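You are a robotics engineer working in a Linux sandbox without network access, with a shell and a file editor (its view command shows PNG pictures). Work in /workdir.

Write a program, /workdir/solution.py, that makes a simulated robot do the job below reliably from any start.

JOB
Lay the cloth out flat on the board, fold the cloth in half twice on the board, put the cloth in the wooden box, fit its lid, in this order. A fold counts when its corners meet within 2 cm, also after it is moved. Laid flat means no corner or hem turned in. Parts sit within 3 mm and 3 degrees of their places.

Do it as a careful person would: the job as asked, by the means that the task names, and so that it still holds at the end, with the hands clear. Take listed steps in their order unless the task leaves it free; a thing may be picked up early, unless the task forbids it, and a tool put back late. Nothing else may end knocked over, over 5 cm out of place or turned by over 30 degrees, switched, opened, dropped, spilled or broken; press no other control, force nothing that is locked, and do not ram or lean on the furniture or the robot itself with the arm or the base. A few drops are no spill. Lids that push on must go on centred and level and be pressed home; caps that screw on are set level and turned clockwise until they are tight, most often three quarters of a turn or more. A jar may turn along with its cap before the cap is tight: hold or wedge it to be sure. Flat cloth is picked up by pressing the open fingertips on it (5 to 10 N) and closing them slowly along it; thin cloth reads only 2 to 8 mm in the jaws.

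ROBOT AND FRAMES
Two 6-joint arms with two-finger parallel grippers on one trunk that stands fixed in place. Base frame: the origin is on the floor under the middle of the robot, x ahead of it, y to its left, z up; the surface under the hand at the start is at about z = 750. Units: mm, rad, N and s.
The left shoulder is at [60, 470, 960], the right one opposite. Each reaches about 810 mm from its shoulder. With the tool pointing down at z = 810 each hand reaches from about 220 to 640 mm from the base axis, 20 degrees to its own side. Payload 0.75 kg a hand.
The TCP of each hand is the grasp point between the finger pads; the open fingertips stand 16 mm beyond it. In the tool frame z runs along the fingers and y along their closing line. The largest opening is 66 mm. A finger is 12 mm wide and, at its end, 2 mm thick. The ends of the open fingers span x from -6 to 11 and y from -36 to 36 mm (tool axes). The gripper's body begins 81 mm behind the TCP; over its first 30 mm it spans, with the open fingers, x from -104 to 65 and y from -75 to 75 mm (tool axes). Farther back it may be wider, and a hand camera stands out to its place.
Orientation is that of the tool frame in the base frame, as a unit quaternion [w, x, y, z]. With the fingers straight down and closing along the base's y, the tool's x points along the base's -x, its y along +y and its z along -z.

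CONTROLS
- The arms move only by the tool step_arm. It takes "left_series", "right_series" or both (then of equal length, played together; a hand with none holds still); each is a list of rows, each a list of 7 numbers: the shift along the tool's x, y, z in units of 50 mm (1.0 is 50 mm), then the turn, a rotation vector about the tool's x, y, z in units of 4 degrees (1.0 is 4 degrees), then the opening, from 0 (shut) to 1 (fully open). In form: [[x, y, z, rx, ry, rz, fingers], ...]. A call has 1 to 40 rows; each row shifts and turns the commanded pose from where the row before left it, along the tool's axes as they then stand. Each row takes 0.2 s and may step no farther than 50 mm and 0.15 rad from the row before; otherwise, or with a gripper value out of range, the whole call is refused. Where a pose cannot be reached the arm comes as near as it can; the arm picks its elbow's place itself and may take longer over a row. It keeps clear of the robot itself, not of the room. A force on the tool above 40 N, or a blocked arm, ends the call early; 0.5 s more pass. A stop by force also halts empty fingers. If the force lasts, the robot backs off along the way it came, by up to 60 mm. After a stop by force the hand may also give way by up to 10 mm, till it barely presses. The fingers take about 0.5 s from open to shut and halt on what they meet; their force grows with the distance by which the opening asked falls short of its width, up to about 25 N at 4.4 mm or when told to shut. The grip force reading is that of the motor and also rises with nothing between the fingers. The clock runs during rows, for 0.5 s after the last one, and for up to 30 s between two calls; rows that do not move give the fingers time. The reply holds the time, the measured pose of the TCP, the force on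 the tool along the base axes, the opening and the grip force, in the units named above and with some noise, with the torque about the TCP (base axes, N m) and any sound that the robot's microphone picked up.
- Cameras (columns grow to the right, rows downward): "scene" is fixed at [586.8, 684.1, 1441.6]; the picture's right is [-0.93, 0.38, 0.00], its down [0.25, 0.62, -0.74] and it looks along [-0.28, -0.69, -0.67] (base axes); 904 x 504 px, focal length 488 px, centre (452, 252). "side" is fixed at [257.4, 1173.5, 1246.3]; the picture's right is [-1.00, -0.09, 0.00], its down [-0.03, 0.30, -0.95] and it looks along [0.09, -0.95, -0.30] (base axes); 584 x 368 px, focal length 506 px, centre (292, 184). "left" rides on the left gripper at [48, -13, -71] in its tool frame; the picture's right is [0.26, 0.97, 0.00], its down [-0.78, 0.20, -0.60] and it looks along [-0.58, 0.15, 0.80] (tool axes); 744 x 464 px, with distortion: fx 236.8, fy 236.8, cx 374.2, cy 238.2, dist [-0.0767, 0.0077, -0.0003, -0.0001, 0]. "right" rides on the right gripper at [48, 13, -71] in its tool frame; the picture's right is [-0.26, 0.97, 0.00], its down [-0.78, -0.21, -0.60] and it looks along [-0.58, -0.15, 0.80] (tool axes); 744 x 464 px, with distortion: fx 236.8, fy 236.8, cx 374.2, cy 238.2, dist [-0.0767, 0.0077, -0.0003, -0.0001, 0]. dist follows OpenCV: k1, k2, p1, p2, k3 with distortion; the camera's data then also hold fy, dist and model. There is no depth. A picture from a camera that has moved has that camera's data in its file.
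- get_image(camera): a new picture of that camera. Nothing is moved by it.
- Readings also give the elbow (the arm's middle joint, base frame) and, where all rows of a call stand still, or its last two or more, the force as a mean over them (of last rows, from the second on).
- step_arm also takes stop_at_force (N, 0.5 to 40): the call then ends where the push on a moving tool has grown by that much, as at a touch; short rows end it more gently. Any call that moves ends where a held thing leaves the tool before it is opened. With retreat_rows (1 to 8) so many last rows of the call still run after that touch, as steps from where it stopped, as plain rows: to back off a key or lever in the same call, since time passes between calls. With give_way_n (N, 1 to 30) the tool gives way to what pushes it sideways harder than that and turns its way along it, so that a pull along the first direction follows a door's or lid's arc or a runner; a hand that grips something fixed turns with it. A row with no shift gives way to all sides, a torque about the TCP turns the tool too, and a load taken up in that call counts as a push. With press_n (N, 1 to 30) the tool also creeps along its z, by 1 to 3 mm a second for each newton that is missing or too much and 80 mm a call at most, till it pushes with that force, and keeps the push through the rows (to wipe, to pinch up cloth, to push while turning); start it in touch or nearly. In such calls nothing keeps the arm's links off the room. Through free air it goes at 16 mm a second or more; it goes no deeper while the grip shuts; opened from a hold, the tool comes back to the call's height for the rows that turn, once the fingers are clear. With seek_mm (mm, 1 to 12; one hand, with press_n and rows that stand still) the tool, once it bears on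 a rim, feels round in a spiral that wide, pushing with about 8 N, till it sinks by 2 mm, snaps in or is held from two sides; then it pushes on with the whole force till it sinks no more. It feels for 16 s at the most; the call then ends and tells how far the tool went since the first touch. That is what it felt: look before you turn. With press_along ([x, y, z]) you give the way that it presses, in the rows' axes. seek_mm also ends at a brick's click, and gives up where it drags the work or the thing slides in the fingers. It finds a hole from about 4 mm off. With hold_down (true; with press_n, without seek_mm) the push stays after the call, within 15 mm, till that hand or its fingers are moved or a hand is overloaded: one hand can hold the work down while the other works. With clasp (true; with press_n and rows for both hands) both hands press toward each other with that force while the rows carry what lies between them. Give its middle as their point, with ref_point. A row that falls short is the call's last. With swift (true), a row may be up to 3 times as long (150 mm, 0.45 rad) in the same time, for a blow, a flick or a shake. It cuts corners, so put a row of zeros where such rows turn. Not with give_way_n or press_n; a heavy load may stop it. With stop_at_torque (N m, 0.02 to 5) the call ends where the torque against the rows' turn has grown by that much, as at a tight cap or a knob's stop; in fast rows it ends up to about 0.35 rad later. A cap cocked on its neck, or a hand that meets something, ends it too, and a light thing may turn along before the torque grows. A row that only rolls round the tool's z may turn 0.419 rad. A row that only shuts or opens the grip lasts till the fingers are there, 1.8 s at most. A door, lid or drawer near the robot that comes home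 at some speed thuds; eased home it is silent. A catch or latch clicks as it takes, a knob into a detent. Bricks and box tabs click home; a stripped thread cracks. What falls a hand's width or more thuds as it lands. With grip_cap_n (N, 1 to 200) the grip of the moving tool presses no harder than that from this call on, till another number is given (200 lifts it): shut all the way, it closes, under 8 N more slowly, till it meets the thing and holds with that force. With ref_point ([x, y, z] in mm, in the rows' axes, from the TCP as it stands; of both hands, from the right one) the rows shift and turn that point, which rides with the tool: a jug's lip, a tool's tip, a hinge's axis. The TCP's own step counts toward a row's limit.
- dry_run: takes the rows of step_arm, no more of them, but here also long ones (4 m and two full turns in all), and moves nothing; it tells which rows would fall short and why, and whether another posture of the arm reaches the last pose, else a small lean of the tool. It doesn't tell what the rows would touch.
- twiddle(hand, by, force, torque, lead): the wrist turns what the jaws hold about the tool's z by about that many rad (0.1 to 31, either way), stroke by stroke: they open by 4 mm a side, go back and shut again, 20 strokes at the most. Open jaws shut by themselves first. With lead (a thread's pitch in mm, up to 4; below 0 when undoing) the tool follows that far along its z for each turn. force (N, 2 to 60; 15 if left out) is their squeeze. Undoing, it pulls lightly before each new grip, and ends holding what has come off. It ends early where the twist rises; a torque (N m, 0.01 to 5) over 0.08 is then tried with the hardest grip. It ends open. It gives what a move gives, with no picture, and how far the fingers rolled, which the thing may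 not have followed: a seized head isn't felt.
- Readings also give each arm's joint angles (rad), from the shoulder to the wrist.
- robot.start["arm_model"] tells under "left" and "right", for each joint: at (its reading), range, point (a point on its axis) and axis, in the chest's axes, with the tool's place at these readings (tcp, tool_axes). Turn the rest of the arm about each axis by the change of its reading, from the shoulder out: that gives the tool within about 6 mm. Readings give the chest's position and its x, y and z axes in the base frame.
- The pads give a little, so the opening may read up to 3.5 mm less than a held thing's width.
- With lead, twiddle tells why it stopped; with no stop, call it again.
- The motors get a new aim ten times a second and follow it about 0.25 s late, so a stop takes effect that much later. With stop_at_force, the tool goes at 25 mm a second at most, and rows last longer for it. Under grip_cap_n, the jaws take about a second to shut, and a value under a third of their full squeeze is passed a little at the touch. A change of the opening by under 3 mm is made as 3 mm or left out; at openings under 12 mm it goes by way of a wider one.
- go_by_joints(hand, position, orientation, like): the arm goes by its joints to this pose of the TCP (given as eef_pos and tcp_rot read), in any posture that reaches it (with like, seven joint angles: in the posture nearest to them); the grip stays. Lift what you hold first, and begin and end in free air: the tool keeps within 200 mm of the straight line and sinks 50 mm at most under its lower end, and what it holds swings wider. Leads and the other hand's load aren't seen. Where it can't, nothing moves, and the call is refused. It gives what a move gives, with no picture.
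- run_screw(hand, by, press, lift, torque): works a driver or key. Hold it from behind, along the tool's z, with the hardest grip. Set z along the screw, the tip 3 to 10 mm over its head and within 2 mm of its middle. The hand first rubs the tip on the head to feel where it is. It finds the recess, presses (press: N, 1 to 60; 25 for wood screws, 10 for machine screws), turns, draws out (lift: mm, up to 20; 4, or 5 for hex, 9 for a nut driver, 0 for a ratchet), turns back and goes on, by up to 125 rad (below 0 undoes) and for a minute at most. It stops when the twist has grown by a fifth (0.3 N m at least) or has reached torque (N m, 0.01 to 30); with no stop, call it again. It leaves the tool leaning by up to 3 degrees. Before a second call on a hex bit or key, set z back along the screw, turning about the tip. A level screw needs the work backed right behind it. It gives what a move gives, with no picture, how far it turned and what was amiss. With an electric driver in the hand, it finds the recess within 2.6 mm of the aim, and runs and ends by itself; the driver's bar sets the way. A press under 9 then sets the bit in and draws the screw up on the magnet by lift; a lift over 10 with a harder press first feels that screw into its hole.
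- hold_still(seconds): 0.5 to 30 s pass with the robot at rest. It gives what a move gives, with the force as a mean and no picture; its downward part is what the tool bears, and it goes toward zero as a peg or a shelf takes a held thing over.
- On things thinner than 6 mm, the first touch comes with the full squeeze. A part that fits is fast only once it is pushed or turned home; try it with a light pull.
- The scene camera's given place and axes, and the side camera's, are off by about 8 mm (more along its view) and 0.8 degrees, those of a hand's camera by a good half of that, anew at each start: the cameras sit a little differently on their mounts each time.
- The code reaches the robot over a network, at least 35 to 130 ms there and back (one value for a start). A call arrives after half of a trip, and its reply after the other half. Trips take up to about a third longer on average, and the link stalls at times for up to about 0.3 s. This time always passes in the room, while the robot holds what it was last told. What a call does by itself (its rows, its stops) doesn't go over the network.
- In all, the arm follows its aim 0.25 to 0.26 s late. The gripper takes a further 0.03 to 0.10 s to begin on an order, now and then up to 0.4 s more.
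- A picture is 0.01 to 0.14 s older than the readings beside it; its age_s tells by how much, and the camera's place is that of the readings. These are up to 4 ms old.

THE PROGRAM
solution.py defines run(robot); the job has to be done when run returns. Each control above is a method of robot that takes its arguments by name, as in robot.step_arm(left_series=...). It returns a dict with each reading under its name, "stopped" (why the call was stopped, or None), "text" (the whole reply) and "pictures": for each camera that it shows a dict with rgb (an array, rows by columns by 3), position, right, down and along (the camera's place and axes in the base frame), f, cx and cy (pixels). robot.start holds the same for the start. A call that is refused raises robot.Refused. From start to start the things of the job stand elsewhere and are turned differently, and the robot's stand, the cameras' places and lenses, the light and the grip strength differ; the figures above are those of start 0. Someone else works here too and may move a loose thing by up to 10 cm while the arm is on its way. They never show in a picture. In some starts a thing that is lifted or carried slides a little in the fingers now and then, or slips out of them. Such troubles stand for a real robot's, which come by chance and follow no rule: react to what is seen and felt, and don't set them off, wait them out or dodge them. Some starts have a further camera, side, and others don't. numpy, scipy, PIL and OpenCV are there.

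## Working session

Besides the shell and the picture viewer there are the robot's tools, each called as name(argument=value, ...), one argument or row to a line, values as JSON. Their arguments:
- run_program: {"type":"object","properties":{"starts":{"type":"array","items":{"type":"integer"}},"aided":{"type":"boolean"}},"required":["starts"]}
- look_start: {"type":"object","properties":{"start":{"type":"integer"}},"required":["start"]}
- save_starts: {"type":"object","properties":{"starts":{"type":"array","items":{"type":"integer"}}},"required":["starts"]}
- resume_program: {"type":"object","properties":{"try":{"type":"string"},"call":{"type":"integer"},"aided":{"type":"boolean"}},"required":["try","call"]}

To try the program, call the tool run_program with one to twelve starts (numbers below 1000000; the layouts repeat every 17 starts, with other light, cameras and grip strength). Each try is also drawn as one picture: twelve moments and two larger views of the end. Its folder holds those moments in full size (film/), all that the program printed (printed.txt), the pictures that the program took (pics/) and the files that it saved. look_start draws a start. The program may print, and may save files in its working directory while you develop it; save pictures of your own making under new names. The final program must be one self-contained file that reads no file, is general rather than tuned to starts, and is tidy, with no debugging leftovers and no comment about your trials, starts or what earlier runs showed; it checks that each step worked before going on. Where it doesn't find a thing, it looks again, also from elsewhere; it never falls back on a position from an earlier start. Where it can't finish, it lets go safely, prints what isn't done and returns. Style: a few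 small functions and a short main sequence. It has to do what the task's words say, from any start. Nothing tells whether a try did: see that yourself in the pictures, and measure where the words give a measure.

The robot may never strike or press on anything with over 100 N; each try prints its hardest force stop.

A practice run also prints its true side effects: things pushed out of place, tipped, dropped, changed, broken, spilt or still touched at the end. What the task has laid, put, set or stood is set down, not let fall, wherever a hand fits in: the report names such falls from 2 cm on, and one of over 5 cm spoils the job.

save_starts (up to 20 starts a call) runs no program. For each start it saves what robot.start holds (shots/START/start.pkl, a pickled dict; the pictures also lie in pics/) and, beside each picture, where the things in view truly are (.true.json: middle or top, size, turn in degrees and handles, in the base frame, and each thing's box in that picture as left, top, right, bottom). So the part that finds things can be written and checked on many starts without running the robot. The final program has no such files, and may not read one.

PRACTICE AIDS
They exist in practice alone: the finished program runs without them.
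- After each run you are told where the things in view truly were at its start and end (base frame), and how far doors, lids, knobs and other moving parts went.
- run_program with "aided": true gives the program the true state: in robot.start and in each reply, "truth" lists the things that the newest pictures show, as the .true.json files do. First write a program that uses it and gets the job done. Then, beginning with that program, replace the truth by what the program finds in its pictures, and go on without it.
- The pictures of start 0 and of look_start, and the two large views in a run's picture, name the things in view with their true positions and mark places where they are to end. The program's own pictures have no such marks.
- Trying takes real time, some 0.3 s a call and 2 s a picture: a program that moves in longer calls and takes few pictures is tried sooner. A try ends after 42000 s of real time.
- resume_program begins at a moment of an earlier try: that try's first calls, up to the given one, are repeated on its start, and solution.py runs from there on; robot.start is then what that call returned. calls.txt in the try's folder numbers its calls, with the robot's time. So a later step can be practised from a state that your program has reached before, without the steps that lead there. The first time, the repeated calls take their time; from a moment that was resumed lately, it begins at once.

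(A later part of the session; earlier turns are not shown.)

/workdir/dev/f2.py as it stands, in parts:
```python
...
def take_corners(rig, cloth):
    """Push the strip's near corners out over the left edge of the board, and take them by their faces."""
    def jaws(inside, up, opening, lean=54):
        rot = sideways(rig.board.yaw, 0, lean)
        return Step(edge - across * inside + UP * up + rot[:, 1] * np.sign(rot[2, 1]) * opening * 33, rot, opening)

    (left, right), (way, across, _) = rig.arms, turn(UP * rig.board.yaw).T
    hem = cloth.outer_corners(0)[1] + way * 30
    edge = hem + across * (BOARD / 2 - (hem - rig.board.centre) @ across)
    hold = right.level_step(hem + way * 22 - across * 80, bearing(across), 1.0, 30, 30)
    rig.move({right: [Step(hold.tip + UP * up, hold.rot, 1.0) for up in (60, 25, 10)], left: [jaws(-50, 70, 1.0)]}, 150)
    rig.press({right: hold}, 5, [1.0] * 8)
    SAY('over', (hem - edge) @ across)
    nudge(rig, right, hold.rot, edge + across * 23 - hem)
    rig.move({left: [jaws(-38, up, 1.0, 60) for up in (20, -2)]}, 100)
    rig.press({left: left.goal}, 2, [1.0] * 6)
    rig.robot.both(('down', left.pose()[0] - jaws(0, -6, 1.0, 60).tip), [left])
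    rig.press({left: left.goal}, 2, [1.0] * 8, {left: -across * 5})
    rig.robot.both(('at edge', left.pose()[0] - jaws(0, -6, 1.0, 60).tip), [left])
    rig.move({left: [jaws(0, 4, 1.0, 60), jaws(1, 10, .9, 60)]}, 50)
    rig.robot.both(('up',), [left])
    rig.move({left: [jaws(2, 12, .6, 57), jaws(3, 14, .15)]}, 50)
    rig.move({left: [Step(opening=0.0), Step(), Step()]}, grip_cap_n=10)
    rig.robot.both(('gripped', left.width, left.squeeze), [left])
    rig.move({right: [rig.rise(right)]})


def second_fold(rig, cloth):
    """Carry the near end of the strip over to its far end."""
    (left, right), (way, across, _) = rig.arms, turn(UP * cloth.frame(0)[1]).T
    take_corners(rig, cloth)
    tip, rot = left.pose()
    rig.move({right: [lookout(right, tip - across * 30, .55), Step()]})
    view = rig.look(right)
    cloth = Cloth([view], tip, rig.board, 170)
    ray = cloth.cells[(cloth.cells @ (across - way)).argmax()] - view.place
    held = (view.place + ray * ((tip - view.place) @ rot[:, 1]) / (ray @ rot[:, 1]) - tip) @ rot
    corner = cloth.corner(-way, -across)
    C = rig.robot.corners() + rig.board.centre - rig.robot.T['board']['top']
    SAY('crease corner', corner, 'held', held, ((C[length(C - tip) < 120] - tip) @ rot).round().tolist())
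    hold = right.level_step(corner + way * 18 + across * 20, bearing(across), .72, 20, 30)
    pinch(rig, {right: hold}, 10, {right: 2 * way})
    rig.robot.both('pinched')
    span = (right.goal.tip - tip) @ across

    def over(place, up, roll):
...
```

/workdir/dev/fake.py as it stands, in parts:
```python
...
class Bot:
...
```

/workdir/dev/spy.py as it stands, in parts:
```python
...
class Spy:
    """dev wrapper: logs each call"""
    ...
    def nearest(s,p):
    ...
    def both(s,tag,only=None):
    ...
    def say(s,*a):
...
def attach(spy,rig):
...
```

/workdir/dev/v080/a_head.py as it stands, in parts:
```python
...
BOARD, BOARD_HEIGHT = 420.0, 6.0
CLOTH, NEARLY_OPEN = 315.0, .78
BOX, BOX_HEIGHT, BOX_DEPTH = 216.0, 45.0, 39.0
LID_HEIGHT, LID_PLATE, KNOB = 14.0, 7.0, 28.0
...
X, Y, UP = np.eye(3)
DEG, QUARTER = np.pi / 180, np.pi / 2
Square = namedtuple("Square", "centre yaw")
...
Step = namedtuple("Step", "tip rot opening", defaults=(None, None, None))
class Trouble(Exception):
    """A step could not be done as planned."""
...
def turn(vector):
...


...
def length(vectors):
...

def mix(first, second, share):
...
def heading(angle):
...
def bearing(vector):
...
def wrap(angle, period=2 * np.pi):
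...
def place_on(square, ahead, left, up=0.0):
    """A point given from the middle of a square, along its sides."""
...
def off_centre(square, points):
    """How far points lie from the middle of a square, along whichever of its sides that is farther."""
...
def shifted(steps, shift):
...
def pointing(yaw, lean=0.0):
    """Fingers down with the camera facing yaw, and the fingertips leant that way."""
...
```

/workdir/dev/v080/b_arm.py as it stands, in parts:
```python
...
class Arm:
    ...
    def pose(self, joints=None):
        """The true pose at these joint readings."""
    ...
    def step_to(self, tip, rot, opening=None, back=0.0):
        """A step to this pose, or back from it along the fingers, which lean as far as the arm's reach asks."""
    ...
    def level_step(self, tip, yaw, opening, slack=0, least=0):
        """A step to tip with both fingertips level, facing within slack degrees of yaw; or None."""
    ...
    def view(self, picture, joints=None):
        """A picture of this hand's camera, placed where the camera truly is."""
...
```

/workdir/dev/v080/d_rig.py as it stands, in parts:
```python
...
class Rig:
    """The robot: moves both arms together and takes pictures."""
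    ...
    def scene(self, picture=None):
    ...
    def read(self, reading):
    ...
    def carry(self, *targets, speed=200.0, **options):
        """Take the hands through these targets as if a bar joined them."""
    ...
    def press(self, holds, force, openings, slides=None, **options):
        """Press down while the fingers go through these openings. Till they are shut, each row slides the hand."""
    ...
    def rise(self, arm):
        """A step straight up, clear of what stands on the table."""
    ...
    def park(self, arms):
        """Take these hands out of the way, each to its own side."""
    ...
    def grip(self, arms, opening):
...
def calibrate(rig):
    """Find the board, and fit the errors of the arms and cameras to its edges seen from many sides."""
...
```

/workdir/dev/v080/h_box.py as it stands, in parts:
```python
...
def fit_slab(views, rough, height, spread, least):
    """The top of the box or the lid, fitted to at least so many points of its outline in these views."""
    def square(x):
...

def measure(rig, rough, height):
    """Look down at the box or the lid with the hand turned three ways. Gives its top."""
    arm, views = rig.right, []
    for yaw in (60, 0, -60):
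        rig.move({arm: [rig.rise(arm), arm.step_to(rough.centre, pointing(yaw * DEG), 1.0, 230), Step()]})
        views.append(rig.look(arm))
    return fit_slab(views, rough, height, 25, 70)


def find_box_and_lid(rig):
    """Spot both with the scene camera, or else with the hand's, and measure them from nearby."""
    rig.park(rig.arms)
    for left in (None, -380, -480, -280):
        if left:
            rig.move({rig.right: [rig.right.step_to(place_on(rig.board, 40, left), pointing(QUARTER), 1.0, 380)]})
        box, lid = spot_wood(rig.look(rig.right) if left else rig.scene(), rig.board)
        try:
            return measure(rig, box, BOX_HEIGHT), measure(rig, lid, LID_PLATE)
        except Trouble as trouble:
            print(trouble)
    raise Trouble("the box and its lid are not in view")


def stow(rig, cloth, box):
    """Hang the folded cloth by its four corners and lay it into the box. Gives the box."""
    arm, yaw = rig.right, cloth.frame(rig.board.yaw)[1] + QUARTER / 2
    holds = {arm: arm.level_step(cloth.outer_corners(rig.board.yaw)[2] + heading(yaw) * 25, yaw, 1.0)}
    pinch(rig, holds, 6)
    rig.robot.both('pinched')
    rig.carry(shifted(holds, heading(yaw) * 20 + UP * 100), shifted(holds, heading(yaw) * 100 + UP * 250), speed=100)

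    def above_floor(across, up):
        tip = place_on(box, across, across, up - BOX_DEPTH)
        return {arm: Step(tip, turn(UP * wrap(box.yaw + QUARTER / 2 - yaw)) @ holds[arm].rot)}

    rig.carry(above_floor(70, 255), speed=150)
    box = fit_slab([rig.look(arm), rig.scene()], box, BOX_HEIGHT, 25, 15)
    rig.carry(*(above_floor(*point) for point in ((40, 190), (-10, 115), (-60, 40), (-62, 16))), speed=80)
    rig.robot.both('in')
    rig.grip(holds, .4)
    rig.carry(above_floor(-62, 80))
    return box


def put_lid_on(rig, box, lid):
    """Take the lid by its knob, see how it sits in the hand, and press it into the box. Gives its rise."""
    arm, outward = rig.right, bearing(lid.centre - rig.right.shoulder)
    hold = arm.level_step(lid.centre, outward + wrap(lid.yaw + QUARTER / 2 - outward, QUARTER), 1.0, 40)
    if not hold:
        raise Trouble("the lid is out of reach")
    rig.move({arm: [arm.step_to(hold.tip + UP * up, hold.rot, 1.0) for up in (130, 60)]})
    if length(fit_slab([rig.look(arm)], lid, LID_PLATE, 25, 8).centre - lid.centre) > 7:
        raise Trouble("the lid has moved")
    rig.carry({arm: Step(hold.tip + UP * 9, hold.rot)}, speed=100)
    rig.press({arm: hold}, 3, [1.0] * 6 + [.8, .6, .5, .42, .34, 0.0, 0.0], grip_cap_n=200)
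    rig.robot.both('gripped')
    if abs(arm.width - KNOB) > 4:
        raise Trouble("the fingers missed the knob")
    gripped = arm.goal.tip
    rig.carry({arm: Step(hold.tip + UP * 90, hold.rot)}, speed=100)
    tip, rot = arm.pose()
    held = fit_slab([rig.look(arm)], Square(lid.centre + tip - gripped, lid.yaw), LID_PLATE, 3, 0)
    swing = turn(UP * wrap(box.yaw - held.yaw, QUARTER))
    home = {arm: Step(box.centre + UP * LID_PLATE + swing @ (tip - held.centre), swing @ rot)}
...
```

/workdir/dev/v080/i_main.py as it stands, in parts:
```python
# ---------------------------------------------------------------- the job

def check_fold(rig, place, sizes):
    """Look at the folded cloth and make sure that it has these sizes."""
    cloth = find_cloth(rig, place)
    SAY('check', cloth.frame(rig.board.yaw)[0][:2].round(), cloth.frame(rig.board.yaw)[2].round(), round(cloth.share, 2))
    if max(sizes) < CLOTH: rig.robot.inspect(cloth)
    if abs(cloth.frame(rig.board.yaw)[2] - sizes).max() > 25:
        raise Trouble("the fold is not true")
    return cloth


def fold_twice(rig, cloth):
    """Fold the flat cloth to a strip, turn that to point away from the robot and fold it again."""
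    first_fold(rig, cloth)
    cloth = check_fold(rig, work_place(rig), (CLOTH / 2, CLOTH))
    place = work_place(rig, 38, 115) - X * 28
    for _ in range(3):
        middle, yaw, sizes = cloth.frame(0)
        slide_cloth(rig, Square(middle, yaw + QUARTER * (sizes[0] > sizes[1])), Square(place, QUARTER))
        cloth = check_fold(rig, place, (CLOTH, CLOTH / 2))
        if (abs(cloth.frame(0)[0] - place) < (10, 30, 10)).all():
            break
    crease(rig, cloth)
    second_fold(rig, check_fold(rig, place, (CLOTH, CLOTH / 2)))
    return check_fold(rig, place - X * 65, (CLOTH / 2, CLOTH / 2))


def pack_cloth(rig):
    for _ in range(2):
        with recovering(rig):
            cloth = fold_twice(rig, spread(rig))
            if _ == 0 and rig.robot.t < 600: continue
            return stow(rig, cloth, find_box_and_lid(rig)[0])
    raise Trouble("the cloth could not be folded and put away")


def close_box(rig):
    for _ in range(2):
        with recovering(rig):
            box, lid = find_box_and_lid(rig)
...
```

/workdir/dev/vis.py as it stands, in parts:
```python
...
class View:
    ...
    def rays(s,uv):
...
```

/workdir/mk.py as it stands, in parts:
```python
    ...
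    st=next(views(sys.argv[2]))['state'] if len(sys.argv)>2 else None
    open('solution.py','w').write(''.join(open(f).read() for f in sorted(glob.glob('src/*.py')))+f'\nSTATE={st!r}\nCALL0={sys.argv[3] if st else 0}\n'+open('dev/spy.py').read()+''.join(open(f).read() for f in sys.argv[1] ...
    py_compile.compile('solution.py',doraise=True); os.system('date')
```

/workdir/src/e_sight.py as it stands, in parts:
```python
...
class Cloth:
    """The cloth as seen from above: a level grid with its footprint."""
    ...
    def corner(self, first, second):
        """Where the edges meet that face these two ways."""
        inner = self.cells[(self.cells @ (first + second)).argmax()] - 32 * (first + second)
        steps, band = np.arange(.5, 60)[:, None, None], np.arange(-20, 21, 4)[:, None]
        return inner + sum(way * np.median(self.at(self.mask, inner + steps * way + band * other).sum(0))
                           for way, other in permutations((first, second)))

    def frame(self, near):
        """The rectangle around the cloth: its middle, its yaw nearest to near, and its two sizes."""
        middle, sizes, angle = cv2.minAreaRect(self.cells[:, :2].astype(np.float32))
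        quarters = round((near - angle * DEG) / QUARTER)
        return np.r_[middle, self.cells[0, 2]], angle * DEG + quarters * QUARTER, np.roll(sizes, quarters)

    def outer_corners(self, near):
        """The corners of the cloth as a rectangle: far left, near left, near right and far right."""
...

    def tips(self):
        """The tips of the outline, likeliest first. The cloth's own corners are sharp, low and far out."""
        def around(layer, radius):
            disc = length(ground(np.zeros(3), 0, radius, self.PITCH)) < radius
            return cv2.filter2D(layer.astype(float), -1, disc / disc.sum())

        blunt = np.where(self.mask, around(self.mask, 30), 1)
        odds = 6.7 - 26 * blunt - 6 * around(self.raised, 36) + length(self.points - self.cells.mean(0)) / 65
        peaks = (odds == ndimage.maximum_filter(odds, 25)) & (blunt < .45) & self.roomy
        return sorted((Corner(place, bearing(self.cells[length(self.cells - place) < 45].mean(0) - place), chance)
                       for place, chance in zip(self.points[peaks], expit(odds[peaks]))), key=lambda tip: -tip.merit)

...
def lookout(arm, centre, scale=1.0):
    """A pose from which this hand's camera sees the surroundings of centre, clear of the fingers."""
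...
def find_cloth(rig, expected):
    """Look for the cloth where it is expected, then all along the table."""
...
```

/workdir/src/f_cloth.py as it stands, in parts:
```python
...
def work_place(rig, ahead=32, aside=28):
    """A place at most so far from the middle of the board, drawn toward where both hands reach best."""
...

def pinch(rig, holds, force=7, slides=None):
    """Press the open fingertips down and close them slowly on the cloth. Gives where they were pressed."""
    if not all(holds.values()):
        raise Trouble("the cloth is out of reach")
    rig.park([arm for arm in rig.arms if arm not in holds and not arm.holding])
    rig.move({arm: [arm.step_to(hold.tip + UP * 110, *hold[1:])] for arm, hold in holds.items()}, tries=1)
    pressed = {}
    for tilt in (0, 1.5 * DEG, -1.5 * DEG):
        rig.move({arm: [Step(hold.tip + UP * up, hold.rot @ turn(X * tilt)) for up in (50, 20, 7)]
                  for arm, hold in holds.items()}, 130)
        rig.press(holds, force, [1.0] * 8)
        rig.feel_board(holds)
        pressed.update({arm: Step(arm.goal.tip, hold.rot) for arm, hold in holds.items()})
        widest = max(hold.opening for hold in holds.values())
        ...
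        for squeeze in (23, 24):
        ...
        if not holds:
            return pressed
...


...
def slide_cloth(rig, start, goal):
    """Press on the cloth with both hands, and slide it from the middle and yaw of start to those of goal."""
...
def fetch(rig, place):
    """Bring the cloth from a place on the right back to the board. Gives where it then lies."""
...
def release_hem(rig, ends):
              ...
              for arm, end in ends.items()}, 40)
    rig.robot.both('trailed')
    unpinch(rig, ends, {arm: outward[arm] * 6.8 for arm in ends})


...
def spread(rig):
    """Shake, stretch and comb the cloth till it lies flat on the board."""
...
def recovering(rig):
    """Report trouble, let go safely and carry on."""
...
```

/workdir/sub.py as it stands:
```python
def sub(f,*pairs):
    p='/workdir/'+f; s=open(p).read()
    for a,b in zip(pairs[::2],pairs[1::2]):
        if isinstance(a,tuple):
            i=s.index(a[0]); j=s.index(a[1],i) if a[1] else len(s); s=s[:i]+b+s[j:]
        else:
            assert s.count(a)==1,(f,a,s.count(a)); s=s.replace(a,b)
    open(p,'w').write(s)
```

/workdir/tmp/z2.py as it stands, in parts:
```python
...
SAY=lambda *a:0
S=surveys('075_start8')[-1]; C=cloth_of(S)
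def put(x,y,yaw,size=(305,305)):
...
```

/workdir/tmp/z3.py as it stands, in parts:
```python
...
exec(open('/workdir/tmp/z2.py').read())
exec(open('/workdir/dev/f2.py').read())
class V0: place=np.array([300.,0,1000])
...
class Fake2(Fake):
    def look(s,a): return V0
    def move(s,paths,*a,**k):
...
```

View /workdir/tmp/a.png

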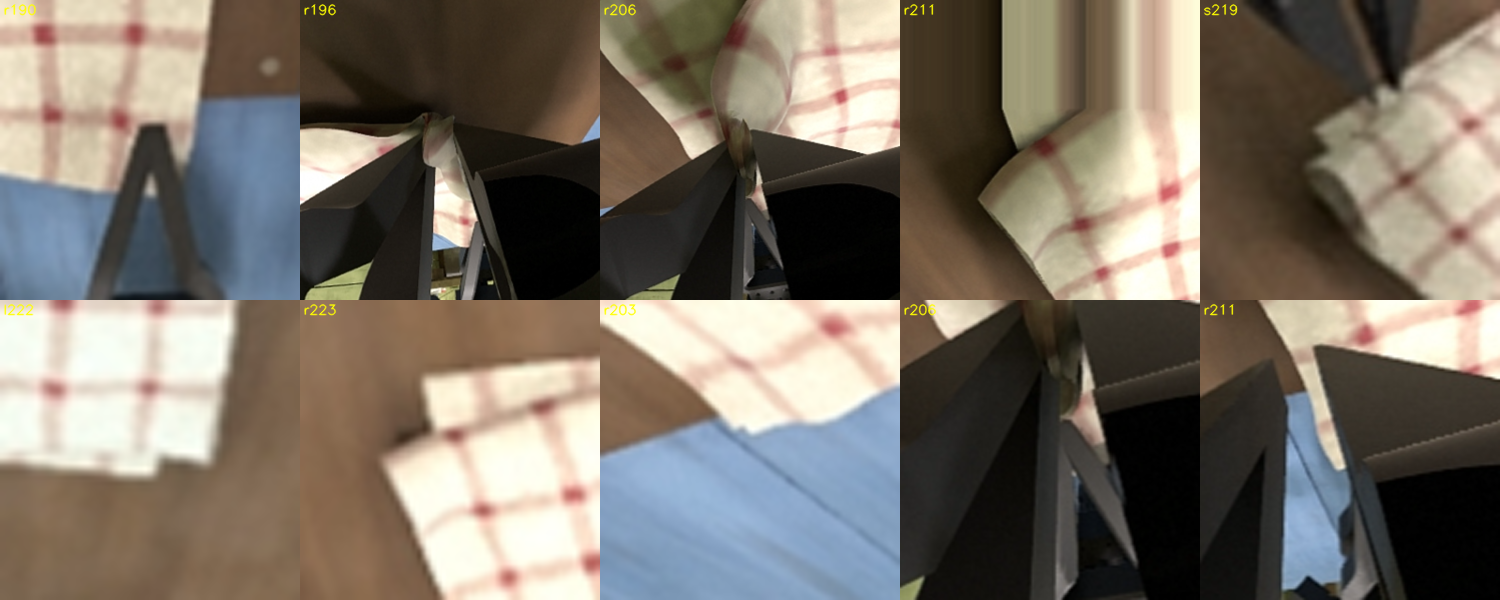

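```bash
cd /workdir && python3 - <<'E'
from sub import sub
sub('dev/f2.py',('    ray = cloth.cells[','    corner = cloth.corner(-way, -across)'),
'''    eye, rays = (view.place - tip) @ rot, (cloth.cells - view.place) @ rot
    x, _, z = (eye - rays * eye[1] / rays[:, 1:2]).T
    held = np.array([x[z < 0].max(), 0, z[abs(x) < 40].min()])
''','cloth.outer_corners(0)[1] + way * 30','cloth.outer_corners(0)[1] + way * 36')
E
cat > dev/f1.py <<'E'
def ridge_fold(rig, cloth):
    """Hang the cloth by both ends of its middle line, and trail its two halves onto the board together."""
    corners, way = cloth.outer_corners(0), heading(cloth.frame(0)[1])
    holds = {}
    for arm, ends in zip(rig.arms, (corners[:2], corners[2:])):
        inward = np.cross(way, UP) * arm.side
        holds[arm] = arm.level_step(ends.mean(0) + inward * 20, bearing(inward), P['op'])
    pressed = pinch(rig, holds)
    rig.robot.both(('pinched', [pressed[a].tip - holds[a].tip for a in holds]))

    def at(ahead, up, tilt):
        return {arm: Step(hold.tip + way * ahead + UP * up, turn(np.cross(UP, way) * tilt * DEG) @ hold.rot)
                for arm, hold in holds.items()}

    rig.carry(at(0, 120, 0), at(-20, 170, 0), at(-120, 170, 0), speed=150)
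    rig.robot.both('hung')
    rig.carry(*(at(*point) for point in ((-115, 140, 10), (-75, 120, 25), (-15, 80, 40), (35, 40, 50), (75, 20, 54))), speed=100)
    rig.robot.both('laid')
    rig.grip(holds, .3)
    rig.carry(at(120, 35, 54), at(130, 80, 30), speed=80)
    rig.robot.both('open')
E
cat > dev/e35.py <<'E'
P={'op':.7}
def run(robot):
    spy=Spy(robot); rig=attach(spy,Rig(spy))
    try:
        cloth=find_cloth(rig,work_place(rig)); spy.say('start')
        ridge_fold(rig,cloth)
        cloth=find_cloth(rig,work_place(rig)); spy.say('end',cloth.frame(0),cloth.outer_corners(0))
    except Exception: import traceback; spy.say(traceback.format_exc()[-300:])
    print(' '*3000)
E
./mk.py dev/f1.py+dev/e35.py 076_start2 184
```

```text
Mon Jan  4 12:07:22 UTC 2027
```

resume_program(
  try="076_start2",
  call=184,
  aided=true,
)

```text
start 2: the program ran to its end; ended at 417 s after 31 calls; force stops 0; side effects: none; picture: runs/090_start2/film.png
truly, at the start (base frame, mm): cloth middle [427.0, 351.0, 755.0], its own corners [[405.0, 417.0, 734.0], [342.0, 364.0, 741.0], [535.0, 308.0, 734.0], [442.0, 409.0, 734.0]], 22% lying open; board top [421.0, -32.0, 739.0], turned -91.0 degrees; cloth box top [324.0, -381.0, 739.0], turned -91.0 degrees; wooden lid middle [600.0, -383.0, 755.0], turned -117.0 degrees; wooden box middle [324.0, -381.0, 755.0], turned -91.0 degrees
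truly, at the end (base frame, mm): cloth middle [437.0, -7.0, 742.0], its own corners [[360.0, -163.0, 740.0], [372.0, 151.0, 740.0], [374.0, 155.0, 743.0], [356.0, -156.0, 743.0]], 51% lying open; board top [421.0, -32.0, 739.0], turned -91.0 degrees; cloth box top [324.0, -381.0, 739.0], turned -91.0 degrees; wooden lid middle [600.0, -383.0, 755.0], turned -117.0 degrees; wooden box middle [324.0, -381.0, 755.0], turned -91.0 degrees
```

```bash
cd /workdir && ./pt
```

```text
#190 start [[565,-165,740],[564,148,740],[274,163,741],[253,-148,742]] open=0.97 top=753.0
#197 'pinched',[[1.1,0.7,0.7],[ 0.5,2.5,-0.9]] [3.0,[423,133,737],2.3,[ 412,-132,736]] [[546,-171,741],[562,144,740],[291,164,741],[273,-149,742]] open=0.88 top=762.0
#203 hung [2.3,[300,141,906],2.3,[ 291,-131,906]] [[278,-154,769],[311,155,770],[307,162,776],[277,-145,766]] open=0.09 top=925.0
#207 laid [2.3,[497,130,760],2.3,[ 489,-143,763]] [[361,-164,740],[373,151,740],[375,155,743],[357,-156,744]] open=0.45 top=785.0
#212 open [19.4,[551,126,817],19.4,[ 542,-144,819]] [[360,-163,740],[372,151,740],[374,155,743],[356,-156,743]] open=0.51 top=756.0
#215 end [440.1,-6.4,736.8],-0.051237088844252376,[160.2,319.3] [[ 527.7 148.7 736.8]
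 [ 372.5 156.4 736.8]
 [ 357. -161.5 736.8]
 [ 510.4 -168.1 736.8]] [[360,-163,740],[372,151,740],[374,155,743],[356,-156,743]] open=0.51 top=756.0
l185 l189 r190 l195 r196 s197 l201 r202 s203 l205 r206 s207 l210 r211 s212 l214 r215 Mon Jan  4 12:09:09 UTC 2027
```

```bash
cd /workdir; python3 tmp/v8.py 090_start2 197,203,207,212,214,215 150 40 600 340 .8 3
```

```text
(no output)
```

View /workdir/tmp/a.png

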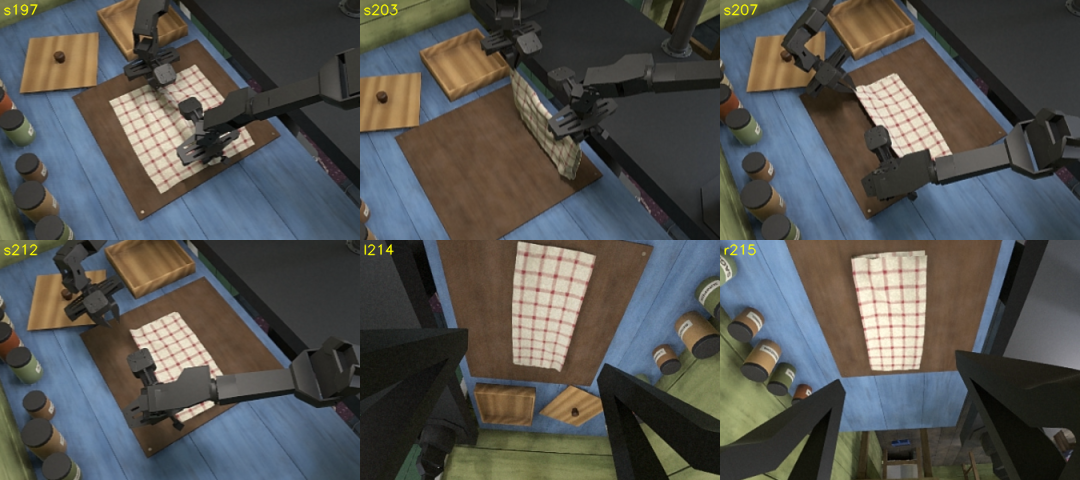

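```bash
cd /workdir && ./lg 090_start2 204 209; cat dev/fake.py; cat tmp/z3.py | head -30
```

```text
204 ridge_fold/carry t=409.1 
 l [497. 130.1 759.9] e=[2.4 0.2 3. ] F=[15.9, -8.5, -4.6] w=2.3 g=24.5 lean=26 tilt=-18.5 face=-107
 r [489.1 -142.7 763.5] e=[3.3 -2.1 6.6] F=[12.0, 6.4, -2.5] w=2.3 g=28.2 lean=26 tilt=25.5 face=102
205 pic left ridge_fold/both/look
206 pic right ridge_fold/both/look
207 pic scene ridge_fold/both/scene
## laid [(2.3, array([497., 130., 760.])), (2.3, array([489., -143., 763.]))]
208 ridge_fold/grip t=410.5 
 l [497.4 129.8 760.3] e=[2.9 -0. 3.5] F=[14.0, -7.4, -3.9] w=19.4 g=0.0 lean=27 tilt=-18.3 face=-107
 r [489.6 -142.4 762.7] e=[3.7 -1.9 5.9] F=[14.8, 7.8, -3.3] w=19.4 g=0.0 lean=26 tilt=25.2 face=102
209 ridge_fold/carry t=413.5 
 l [551.5 126.3 816.6] e=[2. -0.5 -0.3] F=[9.0, -4.8, -2.4] w=19.4 g=0.0 lean=20 tilt=-6.5 face=-98
 r [541.6 -144.3 818.6] e=[0.9 -0.7 1.8] F=[19.0, 8.8, -1.8] w=19.4 g=0.0 lean=18 tilt=12.5 face=91
"""kinematic stand-in for the rig"""
exec(open('/workdir/dev/off.py').read())
import traceback
SAY=print
class Bot:
    Refused=KeyError; t=1
    def both(s,*a): pass
    def inspect(s,*a): pass
    def say(s,*a): print(*a)
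    def nearest(s,p): return np.zeros(3)
    def corners(s): return np.zeros((4,3))
class Fake(Rig):
    def __init__(s,v):
        s.robot=Bot(); s.arms=s.left,s.right=[arm_of(v,n) for n in('left','right')]; s.board=board_of(v)
        for a in s.arms: a.goal=Step(*a.pose()); a.opening=1.; a.squeeze=20; a.width=66; a.planned=a.aim=a.joints
    def move(s,paths,speed=220,tries=3,**k):
        for a,steps in paths.items():
            for st in steps:
                if st.opening is not None: a.opening=st.opening; a.squeeze=1
                if st.tip is not None:
                    if not a.reaches(*st[:2]): print('  UNREACHED',a.name,st.tip,traceback.extract_stack()[-2].name)
                    a.goal=st; a.joints=a.solve(*st[:2])
    def press(s,holds,force,openings,slide=0,**k):
        for a in holds: a.opening=openings[-1]; a.width=3.; a.squeeze=20
    def feel_board(s,arms): pass
import sys; __name__='x'
exec(open('/workdir/tmp/z2.py').read())
exec(open('/workdir/dev/f2.py').read())
class V0: place=np.array([300.,0,1000])
Bot.T={'board':{'top':np.zeros(3)}}
Arm.pose=lambda s,j=None,f=Arm.pose: f(s,j)
class Fake2(Fake):
    def look(s,a): return V0
    def move(s,paths,*a,**k):
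        Fake.move(s,paths,*a,**k)
        for arm in paths:
            for st in paths[arm]:
                if st.tip is not None and V and arm is s.left: print(st.tip.round(), (arm.solve(*st[:2])/DEG).round(), st.rot[:,2].round(2), 'low',np.delete((st.tip+Arm.BODY@st.rot.T)[:,2],[0,6]).min().round()-rig.board.centre[2].round())
Cloth=lambda *a:C
for x,y,V in ((431,-74,1),(369,-1,0),(454,-1,0),(454,-149,0),(369,-149,0)):
    rig=Fake2(S[0]); print(x,y); rig.board=Square(np.array([x,y,rig.board.centre[2]]),0); g=work_place(rig,45,0)+Y*135
    try:
        slide_cloth(rig,Square(work_place(rig),0),Square(g,-QUARTER)); crease(rig,put(*g[:2],0,(322,160)))
        second_fold(rig,put(g[0]-25,g[1]+9,0,(272,160)))
    except Trouble as t: print(t, traceback.extract_tb(t.__traceback__)[1].line)
```

```bash
cd /workdir && cp -r src dev/v090 && cat > src/g_fold.py <<'E'
# ---------------------------------------------------------------- folding

def first_fold(rig, cloth):
    """Hang the cloth by both ends of its middle line, and trail its two halves onto the board together."""
    def at(ahead, up, tilt):
        return {arm: Step(hold.tip + way * ahead + UP * up, turn(across * tilt * DEG) @ hold.rot)
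                for arm, hold in holds.items()}

    way, across = cloth.axes()
    holds = {arm: arm.level_step(ends.mean(0) - across * arm.side * 20, bearing(-across * arm.side), .7)
             for arm, ends in zip(rig.arms, cloth.outer_corners().reshape(2, 2, 3))}
    pressed = pinch(rig, holds)
    SAY('pinched', [((pressed[a].tip - holds[a].tip) @ way).round(1) for a in holds], [a.width for a in holds])
    rig.carry(at(0, 120, 0), at(-20, 170, 0), at(-130, 170, 0), speed=150)
    rig.robot.both('hung')
    rig.carry(at(-125, 140, 5), at(-85, 120, 12), at(-25, 80, 20), at(25, 40, 20), at(60, 22, 20), speed=100)
    rig.grip(holds, .3)
    rig.carry(at(95, 45, 15), at(95, 90, 0), speed=80)


def push(rig, place, shift):
    """Press the right hand's open fingers on the cloth at place, and slide it by shift."""
    arm = rig.right
    hold = within_reach(arm.level_step(place, QUARTER, 1.0, 30, 30))
    rig.move({arm: [arm.step_to(hold.tip + UP * up, hold.rot, 1.0) for up in (80, 25, 10)]}, 150)
    rig.press({arm: hold}, 5, [1.0] * 8)
    goal = arm.goal.tip + shift
    for _ in range(3):
        rest = (goal - arm.goal.tip) * (X + Y)
        if rest @ shift > 2.5 * length(shift):
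            rows = int(length(rest) / 10) + 3
            rig.press({arm: hold}, 5, [1.0] * rows, {arm: rest / rows})


def turn_strip(rig, cloth):
    """Turn the strip so that its hems lie along the left edge of the board, and press its fold flat."""
    goal = place_on(rig.board, np.clip(414 - place_on(rig.board, 0, 170)[0], -25, 45), 120)
    slide_cloth(rig, Square(*cloth.frame()[:2]), Square(goal - Y * 12, rig.board.yaw - QUARTER))
    cloth = find_cloth(rig, goal)
    middle = cloth.frame()[0]
    SAY('turned', middle - goal, round((cloth.frame()[1] - rig.board.yaw) / DEG), cloth.sides())
    if length((goal - middle) / (8, 20, 20)) > 1:
        push(rig, middle, goal - middle)
        cloth = find_cloth(rig, goal)
    near, far = cloth.outer_corners()[2:] + Y * 6
    holds = [within_reach(rig.right.level_step(mix(near, far, share), bearing(far - near) + QUARTER, 1.0))
             for share in (.29, .395, .605, .71)]
    rig.move({rig.right: [Step(hold.tip + UP * up, *hold[1:]) for hold in holds for up in (45, 15, -9, -9, 45)]}, 150)
    return goal


def sideways(yaw, lean, roll=0):
    """The left hand pointing across yaw with one finger above the other, and rolled forward; in degrees."""
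    return pointing(yaw - QUARTER, lean * DEG) @ turn(-UP * (90 + roll) * DEG)


def take_corners(rig, cloth):
    """Push the strip's near corners out over the left edge of the board, and take them by their faces."""
    def jaws(inside, up, opening, lean=60):
        rot = sideways(rig.board.yaw, lean)
        return Step(edge - across * inside + UP * up + rot[:, 1] * np.sign(rot[2, 1]) * opening * 33, rot, opening)

    arm, (way, across, _) = rig.left, turn(UP * rig.board.yaw).T
    hem = cloth.outer_corners()[1] + way * 36
    edge = hem + across * (BOARD / 2 - (hem - rig.board.centre) @ across)
    push(rig, hem + way * 16 - across * 80, edge + across * 23 - hem)
    rig.move({arm: [jaws(-50, 70, 1.0)]})
    rig.move({arm: [jaws(-38, up, 1.0) for up in (20, -2)]}, 100)
    rig.press({arm: arm.goal}, 2, [1.0] * 6)
    rig.press({arm: arm.goal}, 2, [1.0] * 8, {arm: -across * 5})
    rig.robot.both(('at edge', arm.pose()[0] - jaws(0, -6, 1.0).tip), [arm])
    rig.move({arm: [jaws(0, 4, 1.0), jaws(1, 10, .9), jaws(2, 12, .6, 57), jaws(3, 14, .15, 54)]}, 50)
    rig.move({arm: [Step(opening=0.0), Step(), Step()]}, grip_cap_n=10)
    rig.robot.both(('gripped', arm.width, arm.squeeze), [arm])


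def held_corner(arm, view, cloth):
    """Where the corner of the cloth lies in the plane of these shut fingers, as another camera sees it."""
    tip, rot = arm.pose()
    eye, rays = (view.place - tip) @ rot, (cloth.cells - view.place) @ rot
    aside, _, ahead = (eye - rays * eye[1] / rays[:, 1:2]).T
    return aside[ahead < 0].max(initial=0), ahead[abs(aside) < 40].min(initial=0)


def second_fold(rig, cloth):
    """Carry the near end of the strip over to its far end."""
    def over(place, up, roll):
        return {right: Step(place + UP * (up + roll / 12) + across * span - way * roll / 7, hold.rot),
                left: Step(place + UP * up, sideways(bearing(way), 54 + 24 * np.sin(roll * DEG) ** 2, roll))}

    (left, right), (way, across) = rig.arms, cloth.axes()
    take_corners(rig, cloth)
    start = left.pose()[0] - UP * 14
    rig.move({right: [rig.rise(right), lookout(right, start - across * 30, .55), Step()]})
    view = rig.look(right)
    cloth = Cloth([view], start, rig.board, 170)
    aside, ahead = held_corner(left, view, cloth)
    SAY('held', round(aside), round(ahead), rig.robot.in_hand(left))
    hold = right.level_step(cloth.corner(-way, -across) + way * 18 + across * 20, bearing(across), .72, 20, 30)
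    pinch(rig, {right: hold}, 10, {right: 2 * way})
    span = (right.goal.tip - start) @ across
    rig.carry(*(over(start + way * on, up, roll) for on, up, roll in ((10, 55, 25), (20, 105, 55), (30, 140, 85))),
              speed=120)
    lower = Cloth([rig.look(right)], start + way * 200, rig.board, 150).corner(way, across)
    SAY('lower', rig.robot.nearest(lower)[:2], right.width)
    end = lower - aside * way + ahead * across
    rig.carry(*(over(end - way * short, up, roll) for short, up, roll in (
        (90, 110, 115), (45, 75, 150), (20, 45, 175), (6, 20, 180))), speed=100)
    smooth_flap(rig, way)
    tip, rot, _ = over(end, 15, 180)[left]
    rig.move({left: [Step(tip, rot)]}, 40)
    rig.move({left: [Step(tip + UP * 4 - across * 3, rot, .2), Step(), Step()]}, grip_cap_n=200)
    rig.move({left: [left.step_to(tip + across * out + UP * up, rot) for out, up in ((25, 2), (65, 0), (75, 60))]}, 60)


def smooth_flap(rig, way):
    """Let go of the corner that the right hand has carried over, and stroke it out this way."""
    arm = rig.right
    rig.grip([arm], 1.0)
    rig.move({arm: [arm.step_to(arm.goal.tip + way * on + UP * up, arm.goal.rot, opening) for on, up, opening in (
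        (0, 35, 1.0), (-30, 35, .1), (-30, -16, .1), (20, -17, .1), (55, -19, .1), (35, 25, .1))]}, 80)


E
python3 - <<'E'
from sub import sub
sub('src/e_sight.py',('    def frame(self, near):','    def tips(self):'),
'''    def frame(self):
        """The rectangle around the cloth: its middle, its yaw, and its depth and width."""
        middle, sizes, angle = cv2.minAreaRect(self.cells[:, :2].astype(np.float32))
        quarters = -round(angle / 90)
        return np.r_[middle, self.cells[0, 2]], angle * DEG + quarters * QUARTER, np.roll(sizes, quarters)

    def axes(self):
        """The ways ahead and to the left along the sides of the cloth."""
        return turn(UP * self.frame()[1]).T[:2]

    def outer_corners(self):
        """The corners of the cloth as a rectangle: far left, near left, near right and far right."""
        way, across = self.axes()
        return np.array([self.corner(way * out, across * side) for out, side in ((1, 1), (-1, 1), (-1, -1), (1, -1))])

    def sides(self):
        """The lengths of its far, left, near and right sides."""
        corners = self.outer_corners()
        return length(corners - np.roll(corners, 1, 0))

''','''        inner = self.cells[(self.cells @ (first''','''        if self.share < .01:
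            raise Trouble("the cloth is not where it was")
        inner = self.cells[(self.cells @ (first''')
s=open('src/f_cloth.py').read().replace('frame(0)','frame()').replace('outer_corners(0)','outer_corners()'); open('src/f_cloth.py','w').write(s)
sub('src/f_cloth.py','''    corners = cloth.outer_corners()
    short = length(corners - np.roll(corners, 1, 0)) < CLOTH - 15
    return (length(cloth.cells - corners[:, None]).min(1) > 9)''','''    short = cloth.sides() < CLOTH - 15
    return (length(cloth.cells - cloth.outer_corners()[:, None]).min(1) > 9)''',
'''def pinch(rig''','''def within_reach(hold):
    if not hold:
        raise Trouble("a hand does not reach the place that it needs")
    return hold


def pinch(rig''','''    if not all(holds.values()):
        raise Trouble("the cloth is out of reach")
''','''    holds = {arm: within_reach(hold) for arm, hold in holds.items()}
''',"    rig.robot.both('trailed')\n","")
sub('src/h_box.py',('def measure(','def find_box_and_lid'),'''def look_down(rig, centre):
    """Pictures of centre from above, with the right hand turned three ways."""
    arm, views = rig.right, []
    for yaw in (60, 0, -60):
        rig.move({arm: [rig.rise(arm), arm.step_to(centre, pointing(yaw * DEG), 1.0, 230), Step()]})
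        views.append(rig.look(arm))
    return views


''',"return measure(rig, box, BOX_HEIGHT), measure(rig, lid, LID_PLATE)",
'''return [fit_slab(look_down(rig, rough.centre), rough, height, 25, 70)
                    for rough, height in ((box, BOX_HEIGHT), (lid, LID_PLATE))]''')
s=open('src/h_box.py').read(); s=s[:s.index('def stow(')]+'''def stow(rig, cloth, box):
    """Hang the folded cloth by its four corners and lay it into the box. Gives the box."""
    def above_floor(across, up):
        tip = place_on(box, across, across, up - BOX_DEPTH)
        return {arm: Step(tip, turn(UP * wrap(box.yaw + QUARTER / 2 - yaw)) @ holds[arm].rot)}

    arm, yaw = rig.right, cloth.frame()[1] + QUARTER / 2
    holds = {arm: arm.level_step(cloth.outer_corners()[0] - heading(yaw) * 25, yaw, 1.0)}
    pinch(rig, holds, 6)
    rig.robot.both(('pinched', arm.width), [arm])
    rig.carry(shifted(holds, UP * 100 - heading(yaw) * 20), shifted(holds, UP * 255 - heading(yaw) * 100), speed=100)
    rig.carry(above_floor(-60, 255), speed=150)
    box = fit_slab([rig.look(arm), rig.scene()], box, BOX_HEIGHT, 25, 15)
    rig.carry(*(above_floor(*point) for point in ((-70, 240), (-40, 190), (10, 115), (60, 40), (62, 16))), speed=80)
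    rig.grip(holds, .4)
    rig.carry(above_floor(62, 80))
    return box


def take_lid(rig, lid):
    """Grip the knob with the fingertips on the lid."""
    arm, outward = rig.right, bearing(lid.centre - rig.right.shoulder)
    hold = within_reach(arm.level_step(lid.centre, outward + wrap(lid.yaw + QUARTER / 2 - outward, QUARTER), 1.0, 40))
    rig.move({arm: [rig.rise(arm), *(arm.step_to(hold.tip + UP * up, hold.rot, 1.0) for up in (130, 60))]})
    if length(fit_slab([rig.look(arm)], lid, LID_PLATE, 25, 8).centre - lid.centre) > 7:
        raise Trouble("the lid has moved")
    rig.carry({arm: Step(hold.tip + UP * 9, hold.rot)}, speed=100)
    grip_knob(rig)


def grip_knob(rig):
    rig.press({rig.right: rig.right.goal}, 3, [1.0] * 6 + [.8, .6, .5, .42, .34, 0.0, 0.0], grip_cap_n=200)
    if abs(rig.right.width - KNOB) > 4:
        raise Trouble("the fingers missed the knob")


def put_lid_on(rig, box, lid):
    """Take the lid, see how it sits in the hand, and press it home. If it stays too high, lay it back."""
    def too_high():
        SAY('lid at', arm.goal.tip - home[arm].tip, round(arm.goal.tip[2] - taken[arm].tip[2], 1))
        return arm.goal.tip[2] - taken[arm].tip[2] > BOX_HEIGHT - LID_PLATE + 3.5

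    arm = rig.right
    take_lid(rig, lid)
    taken = {arm: arm.goal}
    rig.carry(shifted(taken, UP * 90), speed=100)
    tip, rot = arm.pose()
    held = fit_slab([rig.look(arm)], Square(lid.centre + tip - taken[arm].tip, lid.yaw), LID_PLATE, 3, 0)
    swing = turn(UP * wrap(box.yaw - held.yaw, QUARTER))
    home = {arm: Step(box.centre + UP * LID_PLATE + swing @ (tip - held.centre), swing @ rot)}
    rig.carry(shifted(home, UP * 55), speed=120)
    rig.carry(shifted(home, UP * 14), speed=60)
    rig.press(home, 10, [0.0] * 12)
    if too_high():
        rig.press(home, 15, [0.0] * 5, seek_mm=6)
    rig.press(home, 26, [0.0] * 4 + [1.0] * 8)
    rig.press(home, 3, [1.0] * 8)
    if too_high():
        grip_knob(rig)
        rig.carry(shifted(home, UP * 55), shifted(taken, UP * 90), shifted(taken, UP * 4), speed=100)
        raise Trouble("the lid did not go home")


'''
open('src/h_box.py','w').write(s)
open('src/i_main.py','w').write('''# ---------------------------------------------------------------- the job

def check_fold(rig, place, depth, width):
    """Look at the folded cloth. Where its sides show that the corners do not meet, undo the fold."""
    cloth = find_cloth(rig, place)
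    excess = cloth.sides() - (width, depth, width, depth)
    SAY('check', depth, width, excess.round(), round(cloth.share, 2), rig.robot.offsets())
    if excess.max() > 22 or excess.min() < -25:
        fetch(rig, cloth.cells.mean(0))
        raise Trouble("the fold is not true")
    return cloth


def fold_twice(rig, cloth):
    """Fold the flat cloth to a strip, and the strip to a square. Gives where that then lies."""
    first_fold(rig, cloth)
    place = turn_strip(rig, check_fold(rig, work_place(rig), CLOTH / 2, CLOTH))
    second_fold(rig, check_fold(rig, place, CLOTH, CLOTH / 2))
    place, goal = find_cloth(rig, place).frame()[0], work_place(rig, 60, 0) - (30, 60, 0)
    SAY('folded', rig.robot.offsets())
    push(rig, place, goal - place)
    return goal


def pack_cloth(rig):
    for _ in range(P['tries']):
        with recovering(rig):
            place = fold_twice(rig, spread(rig))
            box, _ = find_box_and_lid(rig)
            box = stow(rig, check_fold(rig, place, CLOTH / 2, CLOTH / 2), box)
            cloth = Cloth(look_down(rig, box.centre), box.centre, rig.board, 200)
            SAY('in box', round(cloth.share, 2), off_centre(box, cloth.cells).max().round(), cloth.sides().round(), rig.robot.offsets())
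            return
    raise Trouble("the cloth could not be folded and put away")


def close_box(rig):
    for _ in range(3):
        with recovering(rig):
            return put_lid_on(rig, *find_box_and_lid(rig))
    raise Trouble("the lid is not on")


def main(rig):
    calibrate(rig)
    pack_cloth(rig)
    close_box(rig)
    rig.park(rig.arms)
''')
sub('dev/spy.py','    def both(s','''    def in_hand(s,a):
        c=s.corners()+s.rig.board.centre-s.T['board']['top']; t,R=a.pose(); return ((c[length(c-t)<120]-t)@R).astype(int).tolist()
    def offsets(s):
        c=s.corners(); return 'OFF '+str(sorted(int(length(a-b)) for a,b in combinations(c,2) if length(a-b)<150))
    def both(s''')
E
cat dev/e20.py; cat tmp/z2.py; cat ps
```

```text
P={}
def run(robot):
    spy=Spy(robot); rig=attach(spy,Rig(spy))
    try: main(rig)
    except Exception: import traceback; spy.say(traceback.format_exc()[-700:])
    print(' '*3000)
exec(open('/workdir/dev/fake.py').read())
SAY=lambda *a:0
S=surveys('075_start8')[-1]; C=cloth_of(S)
def put(x,y,yaw,size=(305,305)):
    C.points=ground(np.array([x,y,C.points[0,0,2]]),0,300,2); C.mask=(abs((C.points-[x,y,0])@turn(UP*yaw*DEG))[...,:2]<np.array(size)/2).all(-1); C.cells=C.points[C.mask]; return C
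if __name__=='__main__':
  for x in (375,400,425):
    for y in (-30,-15,0,15,64):
      for yaw in (-10,0,10):
        o=[]
        for k in (0,1):
            rig=Fake(S[0])
            try: comb_hem(rig,put(x,y,yaw),rig.arms[k],(1,-1)); o.append('ok')
            except Trouble as t: o.append(str(t)[4:].replace('hand does not reach',''))
        print(x,y,yaw,o)
#!/usr/bin/env python3
# ps RUN: very compact course of spreading
import sys,glob,re
for d in sorted(glob.glob(f'/workdir/runs/{sys.argv[1]}_*'),key=lambda d:int(d.split('start')[1])):
    o=[];t=0
    for l in open(d+'/printed.txt'):
        m=re.match(r'#(\d+) t=(\d+)\S* real=\d+ (.*)',l)
        if not m:
            if l.strip() and not l.startswith(' '): o.append('!'+l.strip()[4:26].replace(' ','_'))
            continue
        n,t,s=m.groups()
        if s.startswith('flat?'): o.append(str(round(100*float(s.split()[1])))); last=n
        elif s.startswith('DO comb'): o.append('c'+s[8]+{'1':'f','-1':'n','1-1':'2'}[re.search(r'\[(.*?)\]',s).group(1).replace(' ','')])
        elif s.startswith('DO'): o.append(s.split()[1][:3].upper())
        elif s.startswith('check'): o.append(f'chk#{n}')
    print(d.split('start')[1]+':',*o,f't={t}')
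```

```bash
cd /workdir && cat > tmp/z4.py <<'E'
import sys,json; __name__='x'
exec(open('/workdir/tmp/z2.py').read())
class V0: place=np.array([300.,0,1000])
Bot.in_hand=Bot.offsets=lambda *a:0
class Fake2(Fake):
    def look(s,a): return V0
    def scene(s): return V0
Cloth=lambda *a:C; held_corner=lambda *a:(25,-25); fit_slab=lambda v,r,*a:r
for n in range(17):
    if n==4: n=21
    f=glob.glob(f'/workdir/shots/{n}/pics/*scene.true.json')[0]; T=json.load(open(f)); T={t['name']:t for t in (T if isinstance(T,list) else T['things'])}
    g=lambda t:[v for k,v in t.items() if 'deg' in k or 'turn' in k][0]*DEG
    rig=Fake2(S[0]); z=rig.board.centre[2]; B=rig.board=Square(np.array([*T['board']['top'][:2],z]),wrap(g(T['board']),QUARTER)); print(n,B.centre[:2],round(B.yaw/DEG),end=' ')
    w=work_place(rig); yaw=B.yaw/DEG
    find_cloth=lambda r,p:put(*p[:2],yaw,(322,157))
    box=Square(place_on(B,-91,-350,39),B.yaw); lid=Square(np.array([*T['wooden lid']['centre'][:2],z+8]),wrap(g(T['wooden lid']),QUARTER))
    def two():
        p=turn_strip(rig,put(w[0]-20,w[1],yaw,(157,320))); take_corners(rig,find_cloth(0,p)); second_fold(rig,put(p[0]-25,p[1]+9,yaw,(272,160)))
        goal=work_place(rig,60,0)-(30,60,0); push(rig,p+(30,15,0),Y); stow(rig,put(*goal[:2],yaw,(160,160)),box)
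    for f in (lambda:first_fold(rig,put(*w[:2],yaw,(315,315))),two,lambda:put_lid_on(rig,box,lid)):
        try: f()
        except Trouble as t:
            if 'knob' not in str(t): print(t,[x.name+':'+x.line[:40] for x in traceback.extract_tb(t.__traceback__)[2:-1]],end=' ')
    print()
E
python3 tmp/z4.py 2>&1 | cut -c1-260
```

```text
Traceback (most recent call last):
  File "/workdir/tmp/z4.py", line 13, in <module>
    rig=Fake2(S[0]); z=rig.board.centre[2]; B=rig.board=Square(np.array([*T['board']['top'][:2],z]),wrap(g(T['board']),QUARTER)); print(n,B.centre[:2],round(B.yaw/DEG),end=' ')
                                                                                                         ~^^^^^^^^^^^^
  File "/workdir/tmp/z4.py", line 12, in <lambda>
    g=lambda t:[v for k,v in t.items() if 'deg' in k or 'turn' in k][0]*DEG
               ~~~~~~~~~~~~~~~~~~~~~~~~~~~~~~~~~~~~~~~~~~~~~~~~~~~~~^^^
IndexError: list index out of range
```

```bash
cd /workdir && python3 -c "
import json,glob
T=json.load(open(glob.glob('shots/0/pics/*scene.true.json')[0])); T=T if isinstance(T,list) else T['things']
for t in T:
    if t['name'] in('board','wooden lid'): print(t)" | cut -c1-400
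```

```text
{'name': 'board', 'top': [398.0, -69.0, 750.0], 'size': [410.0, 410.0], 'yaw': -91.0}
{'name': 'wooden lid', 'centre': [562.0, -417.0, 766.0], 'size': [216.0, 216.0, 44.0], 'yaw': -73.0, 'tilt': 0, 'foot_top_z': [744.0, 788.0], 'box': [247, 144, 363, 212]}
```

```bash
cd /workdir && sed -i "s/    g=lambda t:.*/    g=lambda t:t['yaw']*DEG/; s/^Cloth=lambda/grip_knob=lambda r:0; Cloth=lambda/" tmp/z4.py && python3 tmp/z4.py 2>&1 | cut -c1-260
```

```text
0 [398. -69.] -1 the lid did not go home [] 
1 [ 434. -149.] -1 the lid did not go home [] 
2 [421. -32.] -1   UNREACHED right [446.2  14.6 726.7] turn_strip
  UNREACHED right [446.2  14.6 726.7] turn_strip
  UNREACHED right [480.   14.1 726.7] turn_strip
  UNREACHED right [480.   14.1 726.7] turn_strip
the lid did not go home [] 
3 [ 454. -141.] -1 the lid did not go home [] 
21 [ 431. -148.] -2 the lid did not go home [] 
5 [431. -74.] 5 the lid did not go home [] 
6 [438. -94.] 6 the lid did not go home [] 
7 [369. -66.] 0 the lid did not go home [] 
8 [380. -14.] 4 the lid did not go home [] 
9 [394. -67.] 1 the lid did not go home [] 
10 [402. -34.] 7 the lid did not go home [] 
11 [431. -74.] -2 the lid did not go home [] 
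12 [395. -81.] 5 the lid did not go home [] 
13 [402. -98.] 3 the lid did not go home [] 
14 [450. -93.] -3 the lid did not go home [] 
15 [ 374. -134.] -4   UNREACHED right [263.5 -58.7 755.7] pinch
  UNREACHED right [263.5 -58.7 742.7] pinch
the lid did not go home [] 
16 [384.  -1.] 6 a hand does not reach the place that it needs ['turn_strip:'] the lid did not go home [] 
```

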